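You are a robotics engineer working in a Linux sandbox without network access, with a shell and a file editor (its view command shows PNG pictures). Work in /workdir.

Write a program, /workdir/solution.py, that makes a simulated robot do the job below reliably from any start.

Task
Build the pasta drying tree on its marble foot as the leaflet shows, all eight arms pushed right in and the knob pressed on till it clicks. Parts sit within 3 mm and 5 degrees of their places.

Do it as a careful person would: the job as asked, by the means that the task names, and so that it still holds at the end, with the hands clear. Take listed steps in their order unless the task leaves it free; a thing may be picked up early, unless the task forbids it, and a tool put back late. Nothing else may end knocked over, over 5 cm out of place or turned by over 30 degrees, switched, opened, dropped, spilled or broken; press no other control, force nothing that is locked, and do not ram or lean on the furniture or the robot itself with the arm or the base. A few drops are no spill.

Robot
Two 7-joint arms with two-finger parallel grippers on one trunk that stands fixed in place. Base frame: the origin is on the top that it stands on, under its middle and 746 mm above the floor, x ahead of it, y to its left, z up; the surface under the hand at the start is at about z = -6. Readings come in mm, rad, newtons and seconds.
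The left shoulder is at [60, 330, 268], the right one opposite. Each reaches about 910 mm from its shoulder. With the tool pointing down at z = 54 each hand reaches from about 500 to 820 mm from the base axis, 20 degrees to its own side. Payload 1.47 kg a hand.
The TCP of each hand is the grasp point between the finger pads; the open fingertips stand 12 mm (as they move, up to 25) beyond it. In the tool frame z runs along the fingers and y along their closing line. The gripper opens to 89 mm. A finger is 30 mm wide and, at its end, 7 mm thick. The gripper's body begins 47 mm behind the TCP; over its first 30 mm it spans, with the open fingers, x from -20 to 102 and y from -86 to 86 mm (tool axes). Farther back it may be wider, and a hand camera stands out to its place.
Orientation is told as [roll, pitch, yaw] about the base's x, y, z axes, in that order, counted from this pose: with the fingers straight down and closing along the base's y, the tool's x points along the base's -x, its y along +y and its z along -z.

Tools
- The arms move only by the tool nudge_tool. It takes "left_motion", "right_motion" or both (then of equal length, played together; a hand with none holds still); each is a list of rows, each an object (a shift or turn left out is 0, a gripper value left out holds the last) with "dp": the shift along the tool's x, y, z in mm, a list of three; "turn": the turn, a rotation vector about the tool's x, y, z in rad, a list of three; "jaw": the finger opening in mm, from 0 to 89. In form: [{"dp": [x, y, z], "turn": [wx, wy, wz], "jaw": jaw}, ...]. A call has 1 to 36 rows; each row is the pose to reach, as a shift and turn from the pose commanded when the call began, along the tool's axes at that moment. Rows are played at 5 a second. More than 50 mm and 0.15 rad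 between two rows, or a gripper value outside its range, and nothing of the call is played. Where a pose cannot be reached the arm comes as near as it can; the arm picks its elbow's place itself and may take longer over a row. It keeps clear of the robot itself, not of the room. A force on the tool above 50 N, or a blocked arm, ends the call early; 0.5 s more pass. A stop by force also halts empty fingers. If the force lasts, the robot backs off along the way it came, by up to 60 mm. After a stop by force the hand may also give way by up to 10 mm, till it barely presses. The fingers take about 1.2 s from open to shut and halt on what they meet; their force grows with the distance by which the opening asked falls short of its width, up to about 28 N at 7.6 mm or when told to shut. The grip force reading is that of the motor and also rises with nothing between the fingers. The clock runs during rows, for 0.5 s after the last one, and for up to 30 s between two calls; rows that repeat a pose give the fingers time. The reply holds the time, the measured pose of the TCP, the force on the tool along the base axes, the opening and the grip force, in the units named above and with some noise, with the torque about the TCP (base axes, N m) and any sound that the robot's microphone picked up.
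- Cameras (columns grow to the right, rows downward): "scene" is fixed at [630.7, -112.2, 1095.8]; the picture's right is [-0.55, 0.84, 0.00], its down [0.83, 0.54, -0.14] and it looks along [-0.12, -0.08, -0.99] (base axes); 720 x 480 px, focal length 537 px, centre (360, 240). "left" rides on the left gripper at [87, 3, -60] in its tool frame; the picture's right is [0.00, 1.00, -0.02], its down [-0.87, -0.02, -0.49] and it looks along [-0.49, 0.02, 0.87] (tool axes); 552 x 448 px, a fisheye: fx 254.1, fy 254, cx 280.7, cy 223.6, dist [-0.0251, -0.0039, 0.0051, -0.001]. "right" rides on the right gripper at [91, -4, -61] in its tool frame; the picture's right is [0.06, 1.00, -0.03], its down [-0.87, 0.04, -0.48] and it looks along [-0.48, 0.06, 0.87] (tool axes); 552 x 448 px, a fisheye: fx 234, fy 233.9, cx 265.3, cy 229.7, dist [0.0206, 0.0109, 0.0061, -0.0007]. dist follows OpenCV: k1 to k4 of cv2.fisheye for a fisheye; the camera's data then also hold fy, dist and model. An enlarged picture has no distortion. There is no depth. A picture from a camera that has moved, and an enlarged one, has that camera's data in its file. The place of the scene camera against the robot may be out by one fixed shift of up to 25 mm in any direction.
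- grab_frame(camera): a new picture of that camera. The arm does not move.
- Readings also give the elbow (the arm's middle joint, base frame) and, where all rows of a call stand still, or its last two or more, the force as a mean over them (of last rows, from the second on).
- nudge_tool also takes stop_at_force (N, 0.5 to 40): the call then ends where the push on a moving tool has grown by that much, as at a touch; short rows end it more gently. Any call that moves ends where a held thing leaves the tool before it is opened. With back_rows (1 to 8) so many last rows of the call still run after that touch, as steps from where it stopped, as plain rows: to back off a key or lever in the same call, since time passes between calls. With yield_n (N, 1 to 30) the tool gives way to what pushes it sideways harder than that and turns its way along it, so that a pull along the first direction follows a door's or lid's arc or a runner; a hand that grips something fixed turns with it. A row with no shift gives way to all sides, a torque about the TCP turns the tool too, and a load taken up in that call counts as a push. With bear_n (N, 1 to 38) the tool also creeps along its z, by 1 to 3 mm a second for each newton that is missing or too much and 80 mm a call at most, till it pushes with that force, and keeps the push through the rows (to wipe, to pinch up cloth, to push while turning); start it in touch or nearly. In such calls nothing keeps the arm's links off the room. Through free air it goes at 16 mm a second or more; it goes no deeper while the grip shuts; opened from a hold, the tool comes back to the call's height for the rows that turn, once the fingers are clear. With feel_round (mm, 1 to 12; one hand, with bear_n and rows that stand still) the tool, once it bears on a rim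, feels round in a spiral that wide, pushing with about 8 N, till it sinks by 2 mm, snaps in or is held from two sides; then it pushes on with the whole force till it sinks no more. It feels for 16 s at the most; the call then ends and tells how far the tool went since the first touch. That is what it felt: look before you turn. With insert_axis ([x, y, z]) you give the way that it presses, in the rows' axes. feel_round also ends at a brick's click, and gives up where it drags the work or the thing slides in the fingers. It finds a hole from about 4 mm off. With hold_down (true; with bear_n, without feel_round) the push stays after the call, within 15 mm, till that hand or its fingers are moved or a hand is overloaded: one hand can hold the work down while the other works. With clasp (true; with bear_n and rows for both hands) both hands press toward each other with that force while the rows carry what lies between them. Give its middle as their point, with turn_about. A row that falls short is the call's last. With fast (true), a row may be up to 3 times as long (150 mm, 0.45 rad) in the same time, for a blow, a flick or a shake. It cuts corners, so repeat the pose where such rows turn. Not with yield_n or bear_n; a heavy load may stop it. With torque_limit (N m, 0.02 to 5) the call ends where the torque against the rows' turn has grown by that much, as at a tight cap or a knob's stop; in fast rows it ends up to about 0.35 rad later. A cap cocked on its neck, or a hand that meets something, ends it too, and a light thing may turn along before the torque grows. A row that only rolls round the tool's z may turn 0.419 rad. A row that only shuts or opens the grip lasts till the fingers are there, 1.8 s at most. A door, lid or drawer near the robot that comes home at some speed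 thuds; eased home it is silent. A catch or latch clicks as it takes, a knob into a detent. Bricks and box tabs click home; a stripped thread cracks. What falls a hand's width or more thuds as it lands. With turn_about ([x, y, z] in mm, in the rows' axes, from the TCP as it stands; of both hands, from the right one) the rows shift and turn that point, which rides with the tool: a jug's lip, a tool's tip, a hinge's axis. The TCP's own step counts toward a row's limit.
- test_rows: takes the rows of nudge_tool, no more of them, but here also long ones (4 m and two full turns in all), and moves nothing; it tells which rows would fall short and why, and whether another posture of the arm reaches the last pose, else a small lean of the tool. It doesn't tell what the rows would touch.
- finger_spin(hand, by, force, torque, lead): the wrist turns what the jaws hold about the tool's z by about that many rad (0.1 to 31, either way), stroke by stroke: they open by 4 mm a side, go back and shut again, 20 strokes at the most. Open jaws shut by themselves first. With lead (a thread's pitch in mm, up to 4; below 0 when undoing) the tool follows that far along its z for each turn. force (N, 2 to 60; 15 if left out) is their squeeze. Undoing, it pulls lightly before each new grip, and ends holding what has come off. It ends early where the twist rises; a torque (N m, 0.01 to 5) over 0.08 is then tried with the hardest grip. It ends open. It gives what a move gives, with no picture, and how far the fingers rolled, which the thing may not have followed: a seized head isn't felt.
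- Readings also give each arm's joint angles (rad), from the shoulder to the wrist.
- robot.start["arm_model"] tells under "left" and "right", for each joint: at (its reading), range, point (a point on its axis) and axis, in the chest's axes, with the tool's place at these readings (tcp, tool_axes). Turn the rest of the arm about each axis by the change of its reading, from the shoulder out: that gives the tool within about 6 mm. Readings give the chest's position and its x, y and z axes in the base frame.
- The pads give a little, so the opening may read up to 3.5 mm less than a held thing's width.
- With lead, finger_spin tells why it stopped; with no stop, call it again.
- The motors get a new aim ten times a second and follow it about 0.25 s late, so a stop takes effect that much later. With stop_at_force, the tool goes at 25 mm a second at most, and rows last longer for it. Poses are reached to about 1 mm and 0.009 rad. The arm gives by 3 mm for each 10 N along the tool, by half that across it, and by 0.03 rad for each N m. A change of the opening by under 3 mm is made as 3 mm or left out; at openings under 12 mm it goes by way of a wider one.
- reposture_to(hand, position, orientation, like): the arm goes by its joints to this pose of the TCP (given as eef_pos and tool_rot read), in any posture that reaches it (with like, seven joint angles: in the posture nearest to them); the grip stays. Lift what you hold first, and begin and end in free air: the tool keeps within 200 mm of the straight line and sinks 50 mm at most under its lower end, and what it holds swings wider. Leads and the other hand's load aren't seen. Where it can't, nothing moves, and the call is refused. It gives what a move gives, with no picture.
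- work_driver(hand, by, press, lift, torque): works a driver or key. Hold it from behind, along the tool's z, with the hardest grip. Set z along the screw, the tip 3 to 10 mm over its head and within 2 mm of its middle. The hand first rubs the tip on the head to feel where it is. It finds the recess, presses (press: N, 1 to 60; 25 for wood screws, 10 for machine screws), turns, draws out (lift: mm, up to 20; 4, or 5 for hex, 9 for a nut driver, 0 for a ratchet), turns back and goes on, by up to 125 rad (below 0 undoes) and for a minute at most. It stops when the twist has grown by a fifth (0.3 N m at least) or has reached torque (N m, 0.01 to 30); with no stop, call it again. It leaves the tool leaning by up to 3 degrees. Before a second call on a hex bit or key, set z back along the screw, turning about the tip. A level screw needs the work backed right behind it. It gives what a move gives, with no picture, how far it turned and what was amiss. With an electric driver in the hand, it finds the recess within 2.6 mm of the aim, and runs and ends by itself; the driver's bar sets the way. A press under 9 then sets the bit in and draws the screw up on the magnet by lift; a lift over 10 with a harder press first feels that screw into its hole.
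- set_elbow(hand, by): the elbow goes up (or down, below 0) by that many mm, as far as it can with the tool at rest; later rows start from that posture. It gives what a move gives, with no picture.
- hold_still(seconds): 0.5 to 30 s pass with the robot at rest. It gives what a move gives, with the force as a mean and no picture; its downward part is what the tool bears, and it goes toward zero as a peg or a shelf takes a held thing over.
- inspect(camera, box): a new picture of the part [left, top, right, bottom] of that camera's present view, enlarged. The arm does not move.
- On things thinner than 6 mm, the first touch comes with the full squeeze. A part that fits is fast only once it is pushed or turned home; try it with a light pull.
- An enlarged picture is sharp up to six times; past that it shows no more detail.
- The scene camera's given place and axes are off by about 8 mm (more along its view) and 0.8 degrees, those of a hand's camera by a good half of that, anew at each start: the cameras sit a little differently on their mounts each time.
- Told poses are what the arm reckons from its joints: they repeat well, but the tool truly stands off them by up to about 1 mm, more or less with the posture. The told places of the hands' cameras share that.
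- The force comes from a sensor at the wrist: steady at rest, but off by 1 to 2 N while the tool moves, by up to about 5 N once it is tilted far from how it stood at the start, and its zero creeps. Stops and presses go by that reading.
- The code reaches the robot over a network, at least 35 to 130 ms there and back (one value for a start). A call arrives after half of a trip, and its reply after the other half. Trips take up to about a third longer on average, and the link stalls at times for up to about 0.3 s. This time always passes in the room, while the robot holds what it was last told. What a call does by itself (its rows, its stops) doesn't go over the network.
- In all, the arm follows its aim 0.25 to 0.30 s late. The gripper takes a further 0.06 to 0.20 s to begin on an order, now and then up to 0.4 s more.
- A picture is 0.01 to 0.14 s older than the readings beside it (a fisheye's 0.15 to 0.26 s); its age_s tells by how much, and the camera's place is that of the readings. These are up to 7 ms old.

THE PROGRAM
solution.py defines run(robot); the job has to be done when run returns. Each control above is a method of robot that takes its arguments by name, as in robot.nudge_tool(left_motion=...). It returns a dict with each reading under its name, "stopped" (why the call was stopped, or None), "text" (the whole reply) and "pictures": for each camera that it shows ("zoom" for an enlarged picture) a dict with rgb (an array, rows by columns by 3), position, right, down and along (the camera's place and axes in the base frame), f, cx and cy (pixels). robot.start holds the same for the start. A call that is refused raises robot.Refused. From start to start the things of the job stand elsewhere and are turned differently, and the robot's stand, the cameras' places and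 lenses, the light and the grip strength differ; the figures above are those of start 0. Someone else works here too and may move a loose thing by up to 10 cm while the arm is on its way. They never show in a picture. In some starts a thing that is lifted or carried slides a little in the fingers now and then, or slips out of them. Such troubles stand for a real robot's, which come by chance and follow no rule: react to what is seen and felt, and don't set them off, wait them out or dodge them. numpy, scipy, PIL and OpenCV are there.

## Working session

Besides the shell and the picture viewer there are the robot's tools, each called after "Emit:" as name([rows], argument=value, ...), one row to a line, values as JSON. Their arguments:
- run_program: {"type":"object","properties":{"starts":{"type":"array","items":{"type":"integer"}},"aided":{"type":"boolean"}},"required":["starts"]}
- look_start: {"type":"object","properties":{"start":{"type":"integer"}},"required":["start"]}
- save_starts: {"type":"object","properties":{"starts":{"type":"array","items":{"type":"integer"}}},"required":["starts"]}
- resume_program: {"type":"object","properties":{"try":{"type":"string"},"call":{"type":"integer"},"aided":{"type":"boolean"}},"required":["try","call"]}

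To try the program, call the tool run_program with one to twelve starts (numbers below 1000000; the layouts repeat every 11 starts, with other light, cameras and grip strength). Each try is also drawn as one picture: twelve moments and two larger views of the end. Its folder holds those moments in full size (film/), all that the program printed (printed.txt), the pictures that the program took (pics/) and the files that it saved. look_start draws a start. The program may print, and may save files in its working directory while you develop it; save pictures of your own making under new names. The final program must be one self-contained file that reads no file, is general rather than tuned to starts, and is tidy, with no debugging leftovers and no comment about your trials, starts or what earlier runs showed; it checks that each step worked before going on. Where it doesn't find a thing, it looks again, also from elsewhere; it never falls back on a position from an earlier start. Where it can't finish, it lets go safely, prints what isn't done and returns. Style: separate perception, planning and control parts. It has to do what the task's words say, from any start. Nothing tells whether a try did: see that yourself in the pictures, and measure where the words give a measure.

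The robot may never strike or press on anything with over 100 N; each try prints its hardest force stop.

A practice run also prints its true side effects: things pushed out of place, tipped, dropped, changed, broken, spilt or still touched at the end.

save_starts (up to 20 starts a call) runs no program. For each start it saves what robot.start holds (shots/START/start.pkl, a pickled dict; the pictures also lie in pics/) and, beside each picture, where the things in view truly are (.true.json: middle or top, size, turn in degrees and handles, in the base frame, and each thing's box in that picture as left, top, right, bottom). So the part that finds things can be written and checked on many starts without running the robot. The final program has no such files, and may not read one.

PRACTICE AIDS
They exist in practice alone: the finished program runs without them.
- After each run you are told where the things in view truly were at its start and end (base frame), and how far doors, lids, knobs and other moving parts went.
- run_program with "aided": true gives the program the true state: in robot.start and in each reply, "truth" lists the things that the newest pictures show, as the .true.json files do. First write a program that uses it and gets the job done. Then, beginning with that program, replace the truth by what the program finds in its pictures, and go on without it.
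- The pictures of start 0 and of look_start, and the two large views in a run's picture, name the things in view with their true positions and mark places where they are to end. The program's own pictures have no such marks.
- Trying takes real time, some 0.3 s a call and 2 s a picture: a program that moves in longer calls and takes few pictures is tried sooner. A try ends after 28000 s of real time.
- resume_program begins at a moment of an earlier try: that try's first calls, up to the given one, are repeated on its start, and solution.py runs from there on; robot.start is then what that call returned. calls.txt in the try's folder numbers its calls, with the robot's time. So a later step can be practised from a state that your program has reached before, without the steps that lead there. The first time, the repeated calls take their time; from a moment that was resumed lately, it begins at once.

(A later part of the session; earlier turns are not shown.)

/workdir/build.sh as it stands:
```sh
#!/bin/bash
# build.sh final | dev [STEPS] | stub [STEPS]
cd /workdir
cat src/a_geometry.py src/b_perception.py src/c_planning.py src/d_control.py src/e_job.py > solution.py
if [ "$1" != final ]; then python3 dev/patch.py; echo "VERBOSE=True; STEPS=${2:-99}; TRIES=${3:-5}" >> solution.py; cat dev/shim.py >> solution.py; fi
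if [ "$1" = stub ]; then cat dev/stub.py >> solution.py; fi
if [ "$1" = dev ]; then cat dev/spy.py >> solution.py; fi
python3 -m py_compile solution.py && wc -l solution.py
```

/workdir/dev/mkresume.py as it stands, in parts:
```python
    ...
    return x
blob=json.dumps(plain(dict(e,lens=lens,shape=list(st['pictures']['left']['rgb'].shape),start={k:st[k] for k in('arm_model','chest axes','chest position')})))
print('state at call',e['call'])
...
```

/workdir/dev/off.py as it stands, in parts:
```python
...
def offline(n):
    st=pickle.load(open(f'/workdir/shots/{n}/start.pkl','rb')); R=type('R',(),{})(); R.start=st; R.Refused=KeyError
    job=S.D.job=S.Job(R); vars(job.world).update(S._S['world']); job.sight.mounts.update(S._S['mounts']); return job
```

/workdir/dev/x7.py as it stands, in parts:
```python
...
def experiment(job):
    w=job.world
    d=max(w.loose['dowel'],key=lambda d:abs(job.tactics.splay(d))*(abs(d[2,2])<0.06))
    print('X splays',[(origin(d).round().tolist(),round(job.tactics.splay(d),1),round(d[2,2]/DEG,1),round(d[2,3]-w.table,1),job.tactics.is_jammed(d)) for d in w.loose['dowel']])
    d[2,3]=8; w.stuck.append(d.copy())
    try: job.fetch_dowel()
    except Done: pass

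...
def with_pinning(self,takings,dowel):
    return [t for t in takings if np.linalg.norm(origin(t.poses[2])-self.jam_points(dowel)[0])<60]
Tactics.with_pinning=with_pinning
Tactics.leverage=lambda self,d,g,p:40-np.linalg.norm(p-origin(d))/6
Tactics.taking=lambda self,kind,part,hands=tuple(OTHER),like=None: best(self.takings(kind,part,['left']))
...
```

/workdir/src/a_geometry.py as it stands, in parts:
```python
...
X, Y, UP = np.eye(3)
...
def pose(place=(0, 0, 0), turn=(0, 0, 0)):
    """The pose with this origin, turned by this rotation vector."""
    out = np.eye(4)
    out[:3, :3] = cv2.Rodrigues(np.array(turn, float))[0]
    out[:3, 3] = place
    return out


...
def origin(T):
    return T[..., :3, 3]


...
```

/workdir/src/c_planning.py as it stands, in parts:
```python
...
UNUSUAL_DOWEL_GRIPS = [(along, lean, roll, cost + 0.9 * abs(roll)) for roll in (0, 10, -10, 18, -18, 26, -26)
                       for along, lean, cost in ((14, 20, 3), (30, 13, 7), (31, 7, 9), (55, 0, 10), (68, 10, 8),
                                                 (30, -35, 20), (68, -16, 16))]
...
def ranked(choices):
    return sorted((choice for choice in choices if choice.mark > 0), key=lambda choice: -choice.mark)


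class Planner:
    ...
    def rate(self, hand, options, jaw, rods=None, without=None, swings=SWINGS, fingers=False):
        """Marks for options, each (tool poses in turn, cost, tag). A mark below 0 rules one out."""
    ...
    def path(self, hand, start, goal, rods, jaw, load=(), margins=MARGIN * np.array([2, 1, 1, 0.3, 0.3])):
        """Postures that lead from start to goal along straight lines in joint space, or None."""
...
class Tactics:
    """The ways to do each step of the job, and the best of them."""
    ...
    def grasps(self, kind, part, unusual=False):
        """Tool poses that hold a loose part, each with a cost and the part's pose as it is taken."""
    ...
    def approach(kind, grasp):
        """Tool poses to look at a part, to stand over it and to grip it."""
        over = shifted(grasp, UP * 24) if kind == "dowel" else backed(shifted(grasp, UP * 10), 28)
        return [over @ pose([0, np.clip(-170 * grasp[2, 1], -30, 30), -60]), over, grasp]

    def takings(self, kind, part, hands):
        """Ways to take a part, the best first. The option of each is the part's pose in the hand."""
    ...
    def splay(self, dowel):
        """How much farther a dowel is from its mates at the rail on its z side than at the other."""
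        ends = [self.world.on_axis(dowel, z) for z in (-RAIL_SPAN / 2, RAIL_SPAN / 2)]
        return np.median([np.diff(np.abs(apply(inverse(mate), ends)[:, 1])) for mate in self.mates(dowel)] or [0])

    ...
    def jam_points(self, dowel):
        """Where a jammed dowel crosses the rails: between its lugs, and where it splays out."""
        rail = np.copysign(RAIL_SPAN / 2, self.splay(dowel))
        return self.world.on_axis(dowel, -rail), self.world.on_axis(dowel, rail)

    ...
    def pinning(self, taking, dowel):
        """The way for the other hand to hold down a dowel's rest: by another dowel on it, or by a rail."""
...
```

Emit:
resume_program(try="041_start34", call=156, aided=true)

```text
start 34: the program ran to its end; ended at 279 s after 46 calls; force stops 0; side effects: yd tree arm5 is still touched; yd tree arm6 is still touched; picture: runs/048_start34/film.png
truly, at the start (base frame, mm): marble foot middle [394.0, -92.0, 4.0], turned -12.0 degrees; square post middle [498.0, 45.0, 4.0], turned 29.0 degrees; round head middle [555.0, -356.0, 28.0], turned 164.0 degrees; dowel arm middle [758.0, -275.0, 5.0], turned -145.0 degrees; dowel arm middle [736.0, -242.0, 8.0], turned -145.0 degrees; dowel arm middle [713.0, -209.0, 8.0], turned -145.0 degrees; dowel arm middle [690.0, -176.0, 5.0], turned -145.0 degrees; dowel arm middle [237.0, 22.0, 8.0], turned -127.0 degrees; dowel arm middle [198.0, 47.0, 8.0], turned -120.0 degrees; dowel arm middle [163.0, 67.0, 8.0], turned -120.0 degrees; dowel arm middle [127.0, 87.0, 8.0], turned -120.0 degrees; green knob middle [289.0, -32.0, 5.0], turned 138.0 degrees; leaflet middle [449.0, -616.0, 123.0], turned 140.0 degrees; dowel rest middle [180.0, 57.0, 0.0], turned 150.0 degrees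; dowel rest middle [720.0, -227.0, 0.0], turned 102.0 degrees
truly, at the end (base frame, mm): marble foot middle [394.0, -92.0, 4.0], turned -12.0 degrees; square post middle [394.0, -92.0, 84.0], turned -102.0 degrees; round head middle [394.0, -92.0, 188.0], turned -102.0 degrees; dowel arm middle [758.0, -275.0, 5.0], turned -145.0 degrees; dowel arm middle [736.0, -242.0, 8.0], turned -145.0 degrees; dowel arm middle [713.0, -209.0, 8.0], turned -145.0 degrees; dowel arm middle [690.0, -176.0, 5.0], turned -145.0 degrees; dowel arm middle [237.0, 21.0, 23.0], turned -127.0 degrees; dowel arm middle [198.0, 48.0, 8.0], turned -121.0 degrees; dowel arm middle [164.0, 69.0, 8.0], turned -121.0 degrees; dowel arm middle [129.0, 90.0, 8.0], turned -121.0 degrees; green knob middle [602.0, -324.0, 5.0], turned 18.0 degrees; dowel rest middle [181.0, 58.0, 0.0], turned 149.0 degrees
-9.0, 10.0]
   . 40 unhook nud l 277.4 [213.9  -7.6  33. ] F [-2.7  0.9 -4.9] M [0.01, -0.03, 0.29] o 10.8  
X lift6 41 F [-0.7 -3.1 -5.2] M [-0.8 -0.4  3. ] d [-2.1 -1.1  6.1] [0.3 7.2 0.6] pin 17.0 0.9 dow -126.0 7 [4.0, 31.0] rest 149.0 2 [-9.0, 12.0]
   . 42 unhook nud l 278.9 [215.1  -8.7  38.6] F [-0.6 -0.1 -1.1] M [0.03, -0.02, -0.03] o 10.8  
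X lift9 43 F [-0.2 -0.9 -1.4] M [-0.6 -0.3 -0.2] d [-2.3  0.5 11.7] [0.1 7.2 0. ] pin 15.0 0.1 dow -127.0 7 [10.0, 37.0] rest 149.0 0 [-9.0, 8.0]
```

```bash
cd /workdir && grep -a "^X\|^Y" $(ls -d runs/* | tail -1)/printed.txt | sed 's/np.float64//g' | cut -c1-230 | tail -n +2
```

```text
X grip [17.2  0.  18.6] pin [ 93.4 -58.9  29.6]
X 0 25 F [ 1.1 -0.3  0.1] M [-0.1  0.2 -0.1] d [0. 0. 0.] [-0. -0. -0.] pin 17.0 0.0 dow -128.0 0 [3.0, 13.0] rest 150.0 0 [-9.0, 8.0]
X up1 27 F [ 0.8 -0.6  0.1] M [-0.1 -1.7  0.2] d [-0.2 -0.1  0.1] [-0.1  0.5  0.1] pin 17.0 0.0 dow -128.0 0 [3.0, 14.0] rest 150.0 0 [-9.0, 8.0]
X up2 29 F [-1.4 -2.  -0.5] M [-0.1  2.4  6.2] d [-1.1 -1.3  1.1] [0.3 2.5 1.1] pin 16.0 0.1 dow -125.0 3 [2.0, 20.0] rest 150.0 0 [-9.0, 8.0]
X up3 31 F [-0.1 -4.1  0.5] M [-0.7 -1.1  5. ] d [-1.3 -1.4  1.1] [0.  2.8 1.1] pin 16.0 0.1 dow -125.0 3 [1.0, 20.0] rest 150.0 0 [-9.0, 8.0]
X up5 33 F [-0.9 -3.3 -0.8] M [-0.7 -1.7  5.1] d [-1.7 -1.4  1.2] [-0.1  4.6  1. ] pin 16.0 0.1 dow -125.0 5 [1.0, 23.0] rest 150.0 0 [-9.0, 8.0]
X up7 35 F [-0.6 -3.  -1.8] M [-0.5 -1.9  5.1] d [-2.5 -1.3  1.9] [-0.1  6.9  0.9] pin 16.0 0.1 dow -125.0 7 [0.0, 27.0] rest 150.0 0 [-9.0, 8.0]
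X up10 37 F [-0.6 -3.7 -0.8] M [-1.3 -1.7  4.8] d [-3.8 -1.4  2.5] [0.2 9.6 0.7] pin 16.0 0.3 dow -126.0 9 [-1.0, 32.0] rest 150.0 0 [-9.0, 8.0]
X lift3 39 F [-1.1 -2.9 -4.3] M [-0.7 -0.6  4.3] d [-2.5 -1.5  3.7] [-0.1  7.3  0.6] pin 16.0 0.5 dow -126.0 7 [2.0, 29.0] rest 149.0 1 [-9.0, 10.0]
X lift6 41 F [-0.7 -3.1 -5.2] M [-0.8 -0.4  3. ] d [-2.1 -1.1  6.1] [0.3 7.2 0.6] pin 17.0 0.9 dow -126.0 7 [4.0, 31.0] rest 149.0 2 [-9.0, 12.0]
X lift9 43 F [-0.2 -0.9 -1.4] M [-0.6 -0.3 -0.2] d [-2.3  0.5 11.7] [0.1 7.2 0. ] pin 15.0 0.1 dow -127.0 7 [10.0, 37.0] rest 149.0 0 [-9.0, 8.0]
```

```bash
cd /workdir && export OMP_NUM_THREADS=1; python3 - <<'E'
s=open('dev/x7.py').read()
s=s.replace("d[2,3]=8;","d[2,3]=w.table+17;").replace("['left']","hands")
s=s.replace("    return [t for t in takings if","    return ranked([replace(t,mark=min(t.mark,self.pinning(t,dowel).mark)) for t in takings if").replace("[0])<60]","[0])<60])")
s=s.replace("40-np.linalg.norm(p-origin(d))/6","45-np.linalg.norm(p-self.jam_points(d)[1])/4")
open('dev/x7.py','w').write(s)
E
python3 dev/mkresume.py 041_start43 6 dev/x7.py; python3 - <<'E' 2>&1 | tail -5
import sys; sys.path.insert(0,'dev'); from off import *
job=offline(43); w=job.world; T=job.tactics
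d=max(w.loose['dowel'],key=lambda d:abs(T.splay(d))*(abs(d[2,2])<0.06)); d[2,3]=w.table+17; w.stuck.append(d.copy())
print(T.jam_points(d))
for t in T.takings('dowel',d,S.OTHER): print(t.hand,t.mark,S.origin(t.poses[2]),S.origin(T.pinning(t,d).poses[2]))
S.Tactics.with_pinning=lambda s,t,d:t
for t in T.takings('dowel',d,S.OTHER): print('any',t.hand,t.mark,S.origin(t.poses[2]))
E
```

```text
2463 solution.py
state at call 131
(array([ 597.2, -167.8,   11.8]), array([ 495.9, -198.5,   12.2]))
```

```bash
cd /workdir && export OMP_NUM_THREADS=1; python3 - <<'E' 2>&1 | tail -25
import sys; sys.path.insert(0,'dev'); from off import *
job=offline(43); w=job.world; T=job.tactics
d=max(w.loose['dowel'],key=lambda d:abs(T.splay(d))*(abs(d[2,2])<0.06)); d[2,3]=w.table+17; w.stuck.append(d.copy())
G=T.grasps('dowel',d); print([(S.origin(g),c) for g,c,_ in G])
opts=[(T.approach('dowel',g),c,None) for g,c,_ in G]
for h in S.OTHER: print(h,[c.mark for c in T.planner.rate(h,opts,[56,18,18],without='dowel')])
print(T.takings('dowel',d,S.OTHER)[:1])
E
```

```text
[(array([ 580.7, -172.8,   30.5]), np.float64(0.0)), (array([ 512.5, -193.4,   30.7]), np.float64(0.0))]
left [np.float64(-inf), np.float64(-inf)]
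right [np.float64(-inf), np.float64(-inf)]
[]
```

```bash
cd /workdir && export OMP_NUM_THREADS=1; sed -i 's/^DOWEL_GRIPS\[:\]=.*/DOWEL_GRIPS[:]=[(30,20,0,0),(30,13,0,0),(30,6,0,0),(30,0,0,0),(30,-10,0,0),(-30,10,0,0),(-30,20,0,0)]; UNUSUAL_DOWEL_GRIPS[:]=[]/' dev/x7.py; python3 dev/mkresume.py 041_start43 6 dev/x7.py; python3 - <<'E' 2>&1 | tail -25
import sys; sys.path.insert(0,'dev'); from off import *
job=offline(43); w=job.world; T=job.tactics
d=max(w.loose['dowel'],key=lambda d:abs(T.splay(d))*(abs(d[2,2])<0.06)); d[2,3]=w.table+17; w.stuck.append(d.copy())
print(T.jam_points(d))
for t in T.takings('dowel',d,S.OTHER): print(t.hand,t.mark,S.origin(t.poses[2]),t.poses[2][:3,2]*57,S.origin(T.pinning(t,d).poses[2]))
S.Tactics.with_pinning=lambda s,t,d:t
for t in T.takings('dowel',d,S.OTHER): print('any',t.hand,t.mark,S.origin(t.poses[2]),t.poses[2][:3,2]*57,t.poses[2][:3,0])
E
```

```text
2463 solution.py
state at call 131
(array([ 597.2, -167.8,   11.8]), array([ 495.9, -198.5,   12.2]))
left 119.63380003770396 [ 571.3 -175.6   29.1] [  9.3   2.8 -56.2] [ 540.1 -292.6   40.7]
any right 139.9998155066681 [ 525.5 -189.5   30.8] [-18.9  -5.7 -53.5] [ 0.9  0.3 -0.3]
any right 139.99979313362425 [ 575.9 -174.3   28.4] [ -5.9  -1.8 -56.7] [ 1.   0.3 -0.1]
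any right 139.99978105432217 [ 521.9 -190.6   29.4] [ -9.7  -2.9 -56.1] [ 0.9  0.3 -0.2]
any right 139.99976006281034 [ 574.2 -174.8   26.9] [ -0.2  -0.1 -57. ] [ 1.   0.3 -0. ]
any left 134.1963853732599 [ 519.  -191.5   27.2] [ -0.2  -0.1 -57. ] [-1.  -0.3  0. ]
any right 130.2082272034821 [ 571.3 -175.6   29.1] [  9.3   2.8 -56.2] [-0.9 -0.3 -0.2]
any right 130.15669562939465 [ 577.1 -173.9   29.1] [ -9.7  -2.9 -56.1] [-0.9 -0.3  0.2]
any right 130.07750636040262 [ 519.  -191.5   27.2] [ -0.2  -0.1 -57. ] [-1.  -0.3  0. ]
any left 128.4763782894405 [ 571.3 -175.6   29.1] [  9.3   2.8 -56.2] [-0.9 -0.3 -0.2]
any right 128.2535267330495 [ 516.1 -192.3   29.3] [  9.3   2.8 -56.2] [0.9 0.3 0.2]
any right 125.02936987978755 [ 578.1 -173.6   29.7] [-12.5  -3.8 -55.5] [ 0.9  0.3 -0.2]
any right 122.30918587888159 [ 567.7 -176.7   30.5] [ 18.5   5.6 -53.6] [-0.9 -0.3 -0.3]
any right 121.88254530557006 [ 517.3 -192.    28.5] [  5.5   1.7 -56.7] [-1.  -0.3 -0.1]
any left 120.1424248638435 [ 517.3 -192.    28.5] [  5.5   1.7 -56.7] [-1.  -0.3 -0.1]
any left 110.25052413721536 [ 516.1 -192.3   29.3] [  9.3   2.8 -56.2] [0.9 0.3 0.2]
```

Emit:
resume_program(try="041_start43", call=131, aided=true)

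```text
start 43: the program ran to its end; ended at 246 s after 16 calls; force stops 0; side effects: yd tree rest left is still touched; picture: runs/049_start43/film.png
truly, at the start (base frame, mm): marble foot middle [349.0, -126.0, 7.0], turned 162.0 degrees; square post middle [446.0, -14.0, 7.0], turned -92.0 degrees; round head middle [333.0, -391.0, 32.0], turned 139.0 degrees; dowel arm middle [601.0, -298.0, 11.0], turned -155.0 degrees; dowel arm middle [578.0, -265.0, 11.0], turned -155.0 degrees; dowel arm middle [561.0, -228.0, 11.0], turned -155.0 degrees; dowel arm middle [546.0, -183.0, 11.0], turned -163.0 degrees; dowel arm middle [229.0, 46.0, 11.0], turned -163.0 degrees; dowel arm middle [217.0, 85.0, 11.0], turned -163.0 degrees; dowel arm middle [214.0, 126.0, 11.0], turned -163.0 degrees; dowel arm middle [194.0, 162.0, 11.0], turned -163.0 degrees; green knob middle [114.0, -166.0, 8.0], turned -125.0 degrees; leaflet middle [327.0, -605.0, 127.0], turned 142.0 degrees; dowel rest middle [569.0, -246.0, 3.0], turned 115.0 degrees; dowel rest middle [211.0, 104.0, 3.0], turned 107.0 degrees
truly, at the end (base frame, mm): marble foot middle [349.0, -126.0, 7.0], turned 162.0 degrees; square post middle [349.0, -126.0, 87.0], turned -108.0 degrees; round head middle [350.0, -126.0, 191.0], turned 163.0 degrees; dowel arm middle [601.0, -298.0, 11.0], turned -155.0 degrees; dowel arm middle [578.0, -264.0, 11.0], turned -155.0 degrees; dowel arm middle [561.0, -228.0, 11.0], turned -155.0 degrees; dowel arm middle [546.0, -183.0, 11.0], turned -162.0 degrees; dowel arm middle [229.0, 46.0, 11.0], turned -163.0 degrees; dowel arm middle [217.0, 85.0, 11.0], turned -163.0 degrees; dowel arm middle [214.0, 126.0, 11.0], turned -163.0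 degrees; dowel arm middle [194.0, 162.0, 11.0], turned -163.0 degrees; green knob middle [114.0, -166.0, 8.0], turned -125.0 degrees; dowel rest middle [569.0, -246.0, 3.0], turned 115.0 degrees; leaflet middle [327.0, -605.0, 127.0], turned 142.0 degrees
^^^^^^^^^^^^^^^^^^^^^^^^^^^^^^^^^^^^^^^^^^^^^^^^^^^^^^^^^^^^^^^^^^^^^^^^
  File "solution.py", line 1799, in take
    self.grasp(hand, kind, grasp, bite(choice.option) - LEAST_BITE if kind == "dowel" else 4.5)
    ~~~~~~~~~~^^^^^^^^^^^^^^^^^^^^^^^^^^^^^^^^^^^^^^^^^^^^^^^^^^^^^^^^^^^^^^^^^^^^^^^^^^^^^^^^^
  File "solution.py", line 1842, in grasp
    raise Setback(f"the fingers shut to {width} mm, which is not the {kind}")
<run_path>.Setback: the fingers shut to 17.3 mm, which is not the dowel
```

```bash
cd /workdir && grep -a "^X\|^Y" $(ls -d runs/* | tail -1)/printed.txt | sed 's/np.float64//g' | cut -c1-230 | tail -n +2
```

```text
(no output)
```

```bash
cd /workdir && export OMP_NUM_THREADS=1; python3 - <<'E'
import re
s=open('dev/x7.py').read()
s=re.sub(r'DOWEL_GRIPS\[:\]=.*','DOWEL_GRIPS[:]=[(24,6,0,0),(24,0,0,0),(24,-10,0,0),(-24,10,0,0)]; UNUSUAL_DOWEL_GRIPS[:]=[]',s,count=1)
s=re.sub(r"    seq=.*","    seq=[('up%d'%k,up(k)) for k in (1,2,4,7)]+[('back',up(0)),('down',up(-3))]+[('slide%d'%k,pose(-u*k)@up(2)) for k in (5,10,15)]+[('up%d'%k,pose(-u*12)@up(k)) for k in (4,7)]+[('lift%d'%k,pose(UP*k)@up(7)) for k in (3,9)]",s)
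open('dev/x7.py','w').write(s)
E
python3 dev/mkresume.py 041_start43 6 dev/x7.py
```

```text
2463 solution.py
state at call 131
```

Emit:
resume_program(try="041_start43", call=131, aided=true)

```text
start 43: the program ran to its end; ended at 282 s after 53 calls; force stops 0; side effects: yd tree arm2 is still touched; yd tree arm4 is still touched; picture: runs/050_start43/film.png
truly, at the start (base frame, mm): marble foot middle [349.0, -126.0, 7.0], turned 162.0 degrees; square post middle [446.0, -14.0, 7.0], turned -92.0 degrees; round head middle [333.0, -391.0, 32.0], turned 139.0 degrees; dowel arm middle [601.0, -298.0, 11.0], turned -155.0 degrees; dowel arm middle [578.0, -265.0, 11.0], turned -155.0 degrees; dowel arm middle [561.0, -228.0, 11.0], turned -155.0 degrees; dowel arm middle [546.0, -183.0, 11.0], turned -163.0 degrees; dowel arm middle [229.0, 46.0, 11.0], turned -163.0 degrees; dowel arm middle [217.0, 85.0, 11.0], turned -163.0 degrees; dowel arm middle [214.0, 126.0, 11.0], turned -163.0 degrees; dowel arm middle [194.0, 162.0, 11.0], turned -163.0 degrees; green knob middle [114.0, -166.0, 8.0], turned -125.0 degrees; leaflet middle [327.0, -605.0, 127.0], turned 142.0 degrees; dowel rest middle [569.0, -246.0, 3.0], turned 115.0 degrees; dowel rest middle [211.0, 104.0, 3.0], turned 107.0 degrees
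truly, at the end (base frame, mm): marble foot middle [349.0, -126.0, 7.0], turned 162.0 degrees; square post middle [349.0, -126.0, 87.0], turned -108.0 degrees; round head middle [350.0, -126.0, 191.0], turned 163.0 degrees; dowel arm middle [602.0, -297.0, 14.0], turned -155.0 degrees; dowel arm middle [579.0, -264.0, 15.0], turned -155.0 degrees; dowel arm middle [561.0, -228.0, 17.0], turned -155.0 degrees; dowel arm middle [546.0, -183.0, 20.0], turned -162.0 degrees; dowel arm middle [229.0, 46.0, 11.0], turned -163.0 degrees; dowel arm middle [217.0, 85.0, 11.0], turned -163.0 degrees; dowel arm middle [214.0, 126.0, 11.0], turned -163.0 degrees; dowel arm middle [194.0, 162.0, 11.0], turned -163.0 degrees; green knob middle [114.0, -166.0, 8.0], turned -125.0 degrees; dowel rest middle [570.0, -245.0, 8.0], turned 115.0 degrees; leaflet middle [327.0, -605.0, 127.0], turned 142.0 degrees

   . 47 unhook nud l 279.8 [ 568.2 -175.3   34.2] F [ 1.  -1.5 -7.5] M [0.17, -0.34, 0.1] o 10.4  
X lift3 48 F [-0.9 -1.8 -7.4] M [-0.3 -3.3  1. ] d [-2.8  0.3  4.1] [-0.2  6.6  0.1] pin 17.0 1.0 dow -162.0 1 [8.0, 21.0] rest 115.0 1 [-6.0, 15.0]
   . 49 unhook nud l 281.7 [ 568.6 -175.9   40.1] F [ 1.4 -1.1 -9.1] M [0.16, -0.31, 0.07] o 10.4  
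X lift9 50 F [-1.5 -1.5 -9. ] M [-0.3 -2.9  0.7] d [-2.9 -0.4 10. ] [-0.1  6.6  0.1] pin 21.0 2.8 dow -162.0 3 [12.0, 27.0] rest 115.0 3 [-6.0, 22.0]
```

```bash
cd /workdir && grep -a "^X\|^Y" $(ls -d runs/* | tail -1)/printed.txt | sed 's/np.float64//g' | cut -c1-230 | tail -n +2
```

```text
X grip [32.8  0.  17.4] pin [  90.9 -102.7   30.1]
X 0 24 F [-1.1 -0.2 -0.1] M [-0.1 -0.1  0.5] d [0. 0. 0.] [ 0. -0.  0.] pin 15.0 0.0 dow -163.0 0 [6.0, 17.0] rest 115.0 0 [-6.0, 11.0]
X up1 26 F [ 0.2  1.1 -0.1] M [-0.4 -3.2  0. ] d [-0.2 -0.2  0.1] [-0.2  0.5  0.1] pin 15.0 0.0 dow -163.0 0 [6.0, 17.0] rest 115.0 0 [-6.0, 11.0]
X up2 28 F [-0.2  0.1 -1.3] M [-0.1 -2.4  0. ] d [-0.7 -0.3  0.4] [-0.1  1.7  0.1] pin 15.0 0.0 dow -163.0 0 [6.0, 17.0] rest 115.0 0 [-6.0, 11.0]
X up4 30 F [-0.3  0.3 -1.8] M [-0.4 -2.5  0. ] d [-1.5 -0.3  0.8] [0.  3.4 0.1] pin 15.0 0.0 dow -163.0 0 [6.0, 17.0] rest 115.0 0 [-6.0, 11.0]
X up7 32 F [-1.4 -0.5 -4.4] M [ 0.2 -2.6  0.9] d [-2.1  0.1  1.7] [-0.2  6.5  0.1] pin 15.0 0.0 dow -162.0 0 [6.0, 17.0] rest 115.0 0 [-6.0, 11.0]
X back 34 F [-0.8 -0.5  0.7] M [0.2 2.7 0.5] d [-0.3 -0.1  0.2] [0.1 0.5 0.1] pin 15.0 0.0 dow -163.0 0 [6.0, 17.0] rest 115.0 0 [-6.0, 11.0]
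X down 36 F [-0.4 -0.1  1.5] M [ 0.2  2.  -0.1] d [ 1.  -0.2 -0.7] [-0.1 -2.7  0.1] pin 15.0 0.0 dow -163.0 0 [6.0, 17.0] rest 115.0 0 [-6.0, 11.0]
X slide5 38 F [4.1 1.7 1.2] M [-0.3 -2.1 -0.4] d [-2.1 -0.7  0.4] [-0.4  1.7 -0.3] pin 14.0 0.0 dow -163.0 0 [6.0, 17.0] rest 115.0 0 [-6.0, 11.0]
X slide10 40 F [6.7 1.8 1.6] M [-0.4 -1.6 -3.1] d [-4.6 -1.4  0.3] [-0.4  1.9 -0.9] pin 13.0 0.1 dow -164.0 0 [6.0, 17.0] rest 114.0 0 [-6.0, 11.0]
X slide15 42 F [8.8 0.8 1.9] M [ 0.  -0.8 -4.9] d [-7.  -2.4  0.2] [-0.3  2.2 -1.5] pin 12.0 0.1 dow -165.0 0 [6.0, 17.0] rest 113.0 0 [-6.0, 11.0]
X up4 44 F [ 4.7 -1.2 -0.8] M [ 0.8 -2.5 -5.4] d [-7.6 -2.4  0.6] [-0.1  3.7 -1.4] pin 12.0 0.1 dow -165.0 0 [6.0, 17.0] rest 113.0 0 [-6.0, 11.0]
X up7 46 F [ 5.3 -0.2 -1.7] M [ 0.8 -2.8 -5.5] d [-9.  -2.3  0.6] [-0.2  6.9 -1.5] pin 12.0 0.1 dow -165.0 0 [6.0, 17.0] rest 113.0 0 [-6.0, 11.0]
X lift3 48 F [-0.9 -1.8 -7.4] M [-0.3 -3.3  1. ] d [-2.8  0.3  4.1] [-0.2  6.6  0.1] pin 17.0 1.0 dow -162.0 1 [8.0, 21.0] rest 115.0 1 [-6.0, 15.0]
X lift9 50 F [-1.5 -1.5 -9. ] M [-0.3 -2.9  0.7] d [-2.9 -0.4 10. ] [-0.1  6.6  0.1] pin 21.0 2.8 dow -162.0 3 [12.0, 27.0] rest 115.0 3 [-6.0, 22.0]
```

```bash
cd /workdir && ls && wc -l src/*.py && diff -r src src_041 | head -100
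```

```text
__pycache__
build.sh
dev
fake.sh
inj.sh
pics
rep.sh
runs
sheet.py
shots
solution.py
src
src_036
src_037
src_041
src_bak1
start0
tools_truth.py
   188 src/a_geometry.py
   473 src/b_perception.py
   812 src/c_planning.py
   125 src/d_control.py
   766 src/e_job.py
  2364 total
diff -r src/a_geometry.py src_041/a_geometry.py
34d33
< REST_WIDTH = 137.0
diff -r src/c_planning.py src_041/c_planning.py
626,633d625
<     def leverage(self, dowel, grip, pin):
<         """The moment with which a grip can prise up a jammed dowel before its rest tips, for each newton that
<         pins the rest down."""
<         pinched, free = self.jam_points(dowel)
<         (_, _, lifted), (_, aside, pinned) = apply(inverse(pose_along(pinched, free - pinched)), [grip, pin])
<         return lifted * min(pinned / lifted, (RAIL_SPAN + 6 - pinned) / max(RAIL_SPAN + 6 - lifted, 1),
<                             1 - abs(aside) / REST_WIDTH)
< 
637d628
<         grip = apply(taking.poses[2], UP * (FINGERTIP - 6))
639c630
<             points = ([world.on_axis(mate, z) + UP * DOWEL_RADIUS for z in range(-40, 41, 20)]
---
>             points = ([world.on_axis(mate, z) + UP * DOWEL_RADIUS for z in (-30, 0, 30)]
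645,646c636,637
<                 cost = 35 - self.leverage(dowel, grip, point) + (abs(lean) + abs(roll)) / 15 + self.futility(tool)
<                 options.append(([backed(shifted(tool, UP * 70), 90), shifted(tool, UP * 25), tool], cost, None))
---
>                 cost = np.linalg.norm(point - origin(dowel)) / 6 + (abs(lean) + abs(roll)) / 15 + self.futility(tool)
>                 options.append(([backed(shifted(tool, UP * 70), 90), shifted(tool, UP * 25), tool], cost - 15, None))
652,653c643,644
<         """Ways to take a jammed dowel, marked down where the grip is rolled, on the lug at the end that splays
<         out or far from it, or where the other hand can't well hold the rest."""
---
>         """Ways to take a jammed dowel, marked down where the grip is rolled or far from the end that splays
>         out, or where the other hand can't well hold the rest."""
655,657c646,647
<             reach = abs(apply(inverse(taking.poses[2]), self.jam_points(dowel)[1])[0])
<             cost = 0.7 * abs(roll_of(taking.option)) / DEG + (0.3 * (reach - 35) if reach > 20 else 40)
<             return replace(taking, mark=taking.mark - cost)
---
>             reach = np.linalg.norm(origin(taking.poses[2]) - self.jam_points(dowel)[1])
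>             return replace(taking, mark=taking.mark - 0.7 * abs(roll_of(taking.option)) / DEG - 0.15 * (reach - 40))
```

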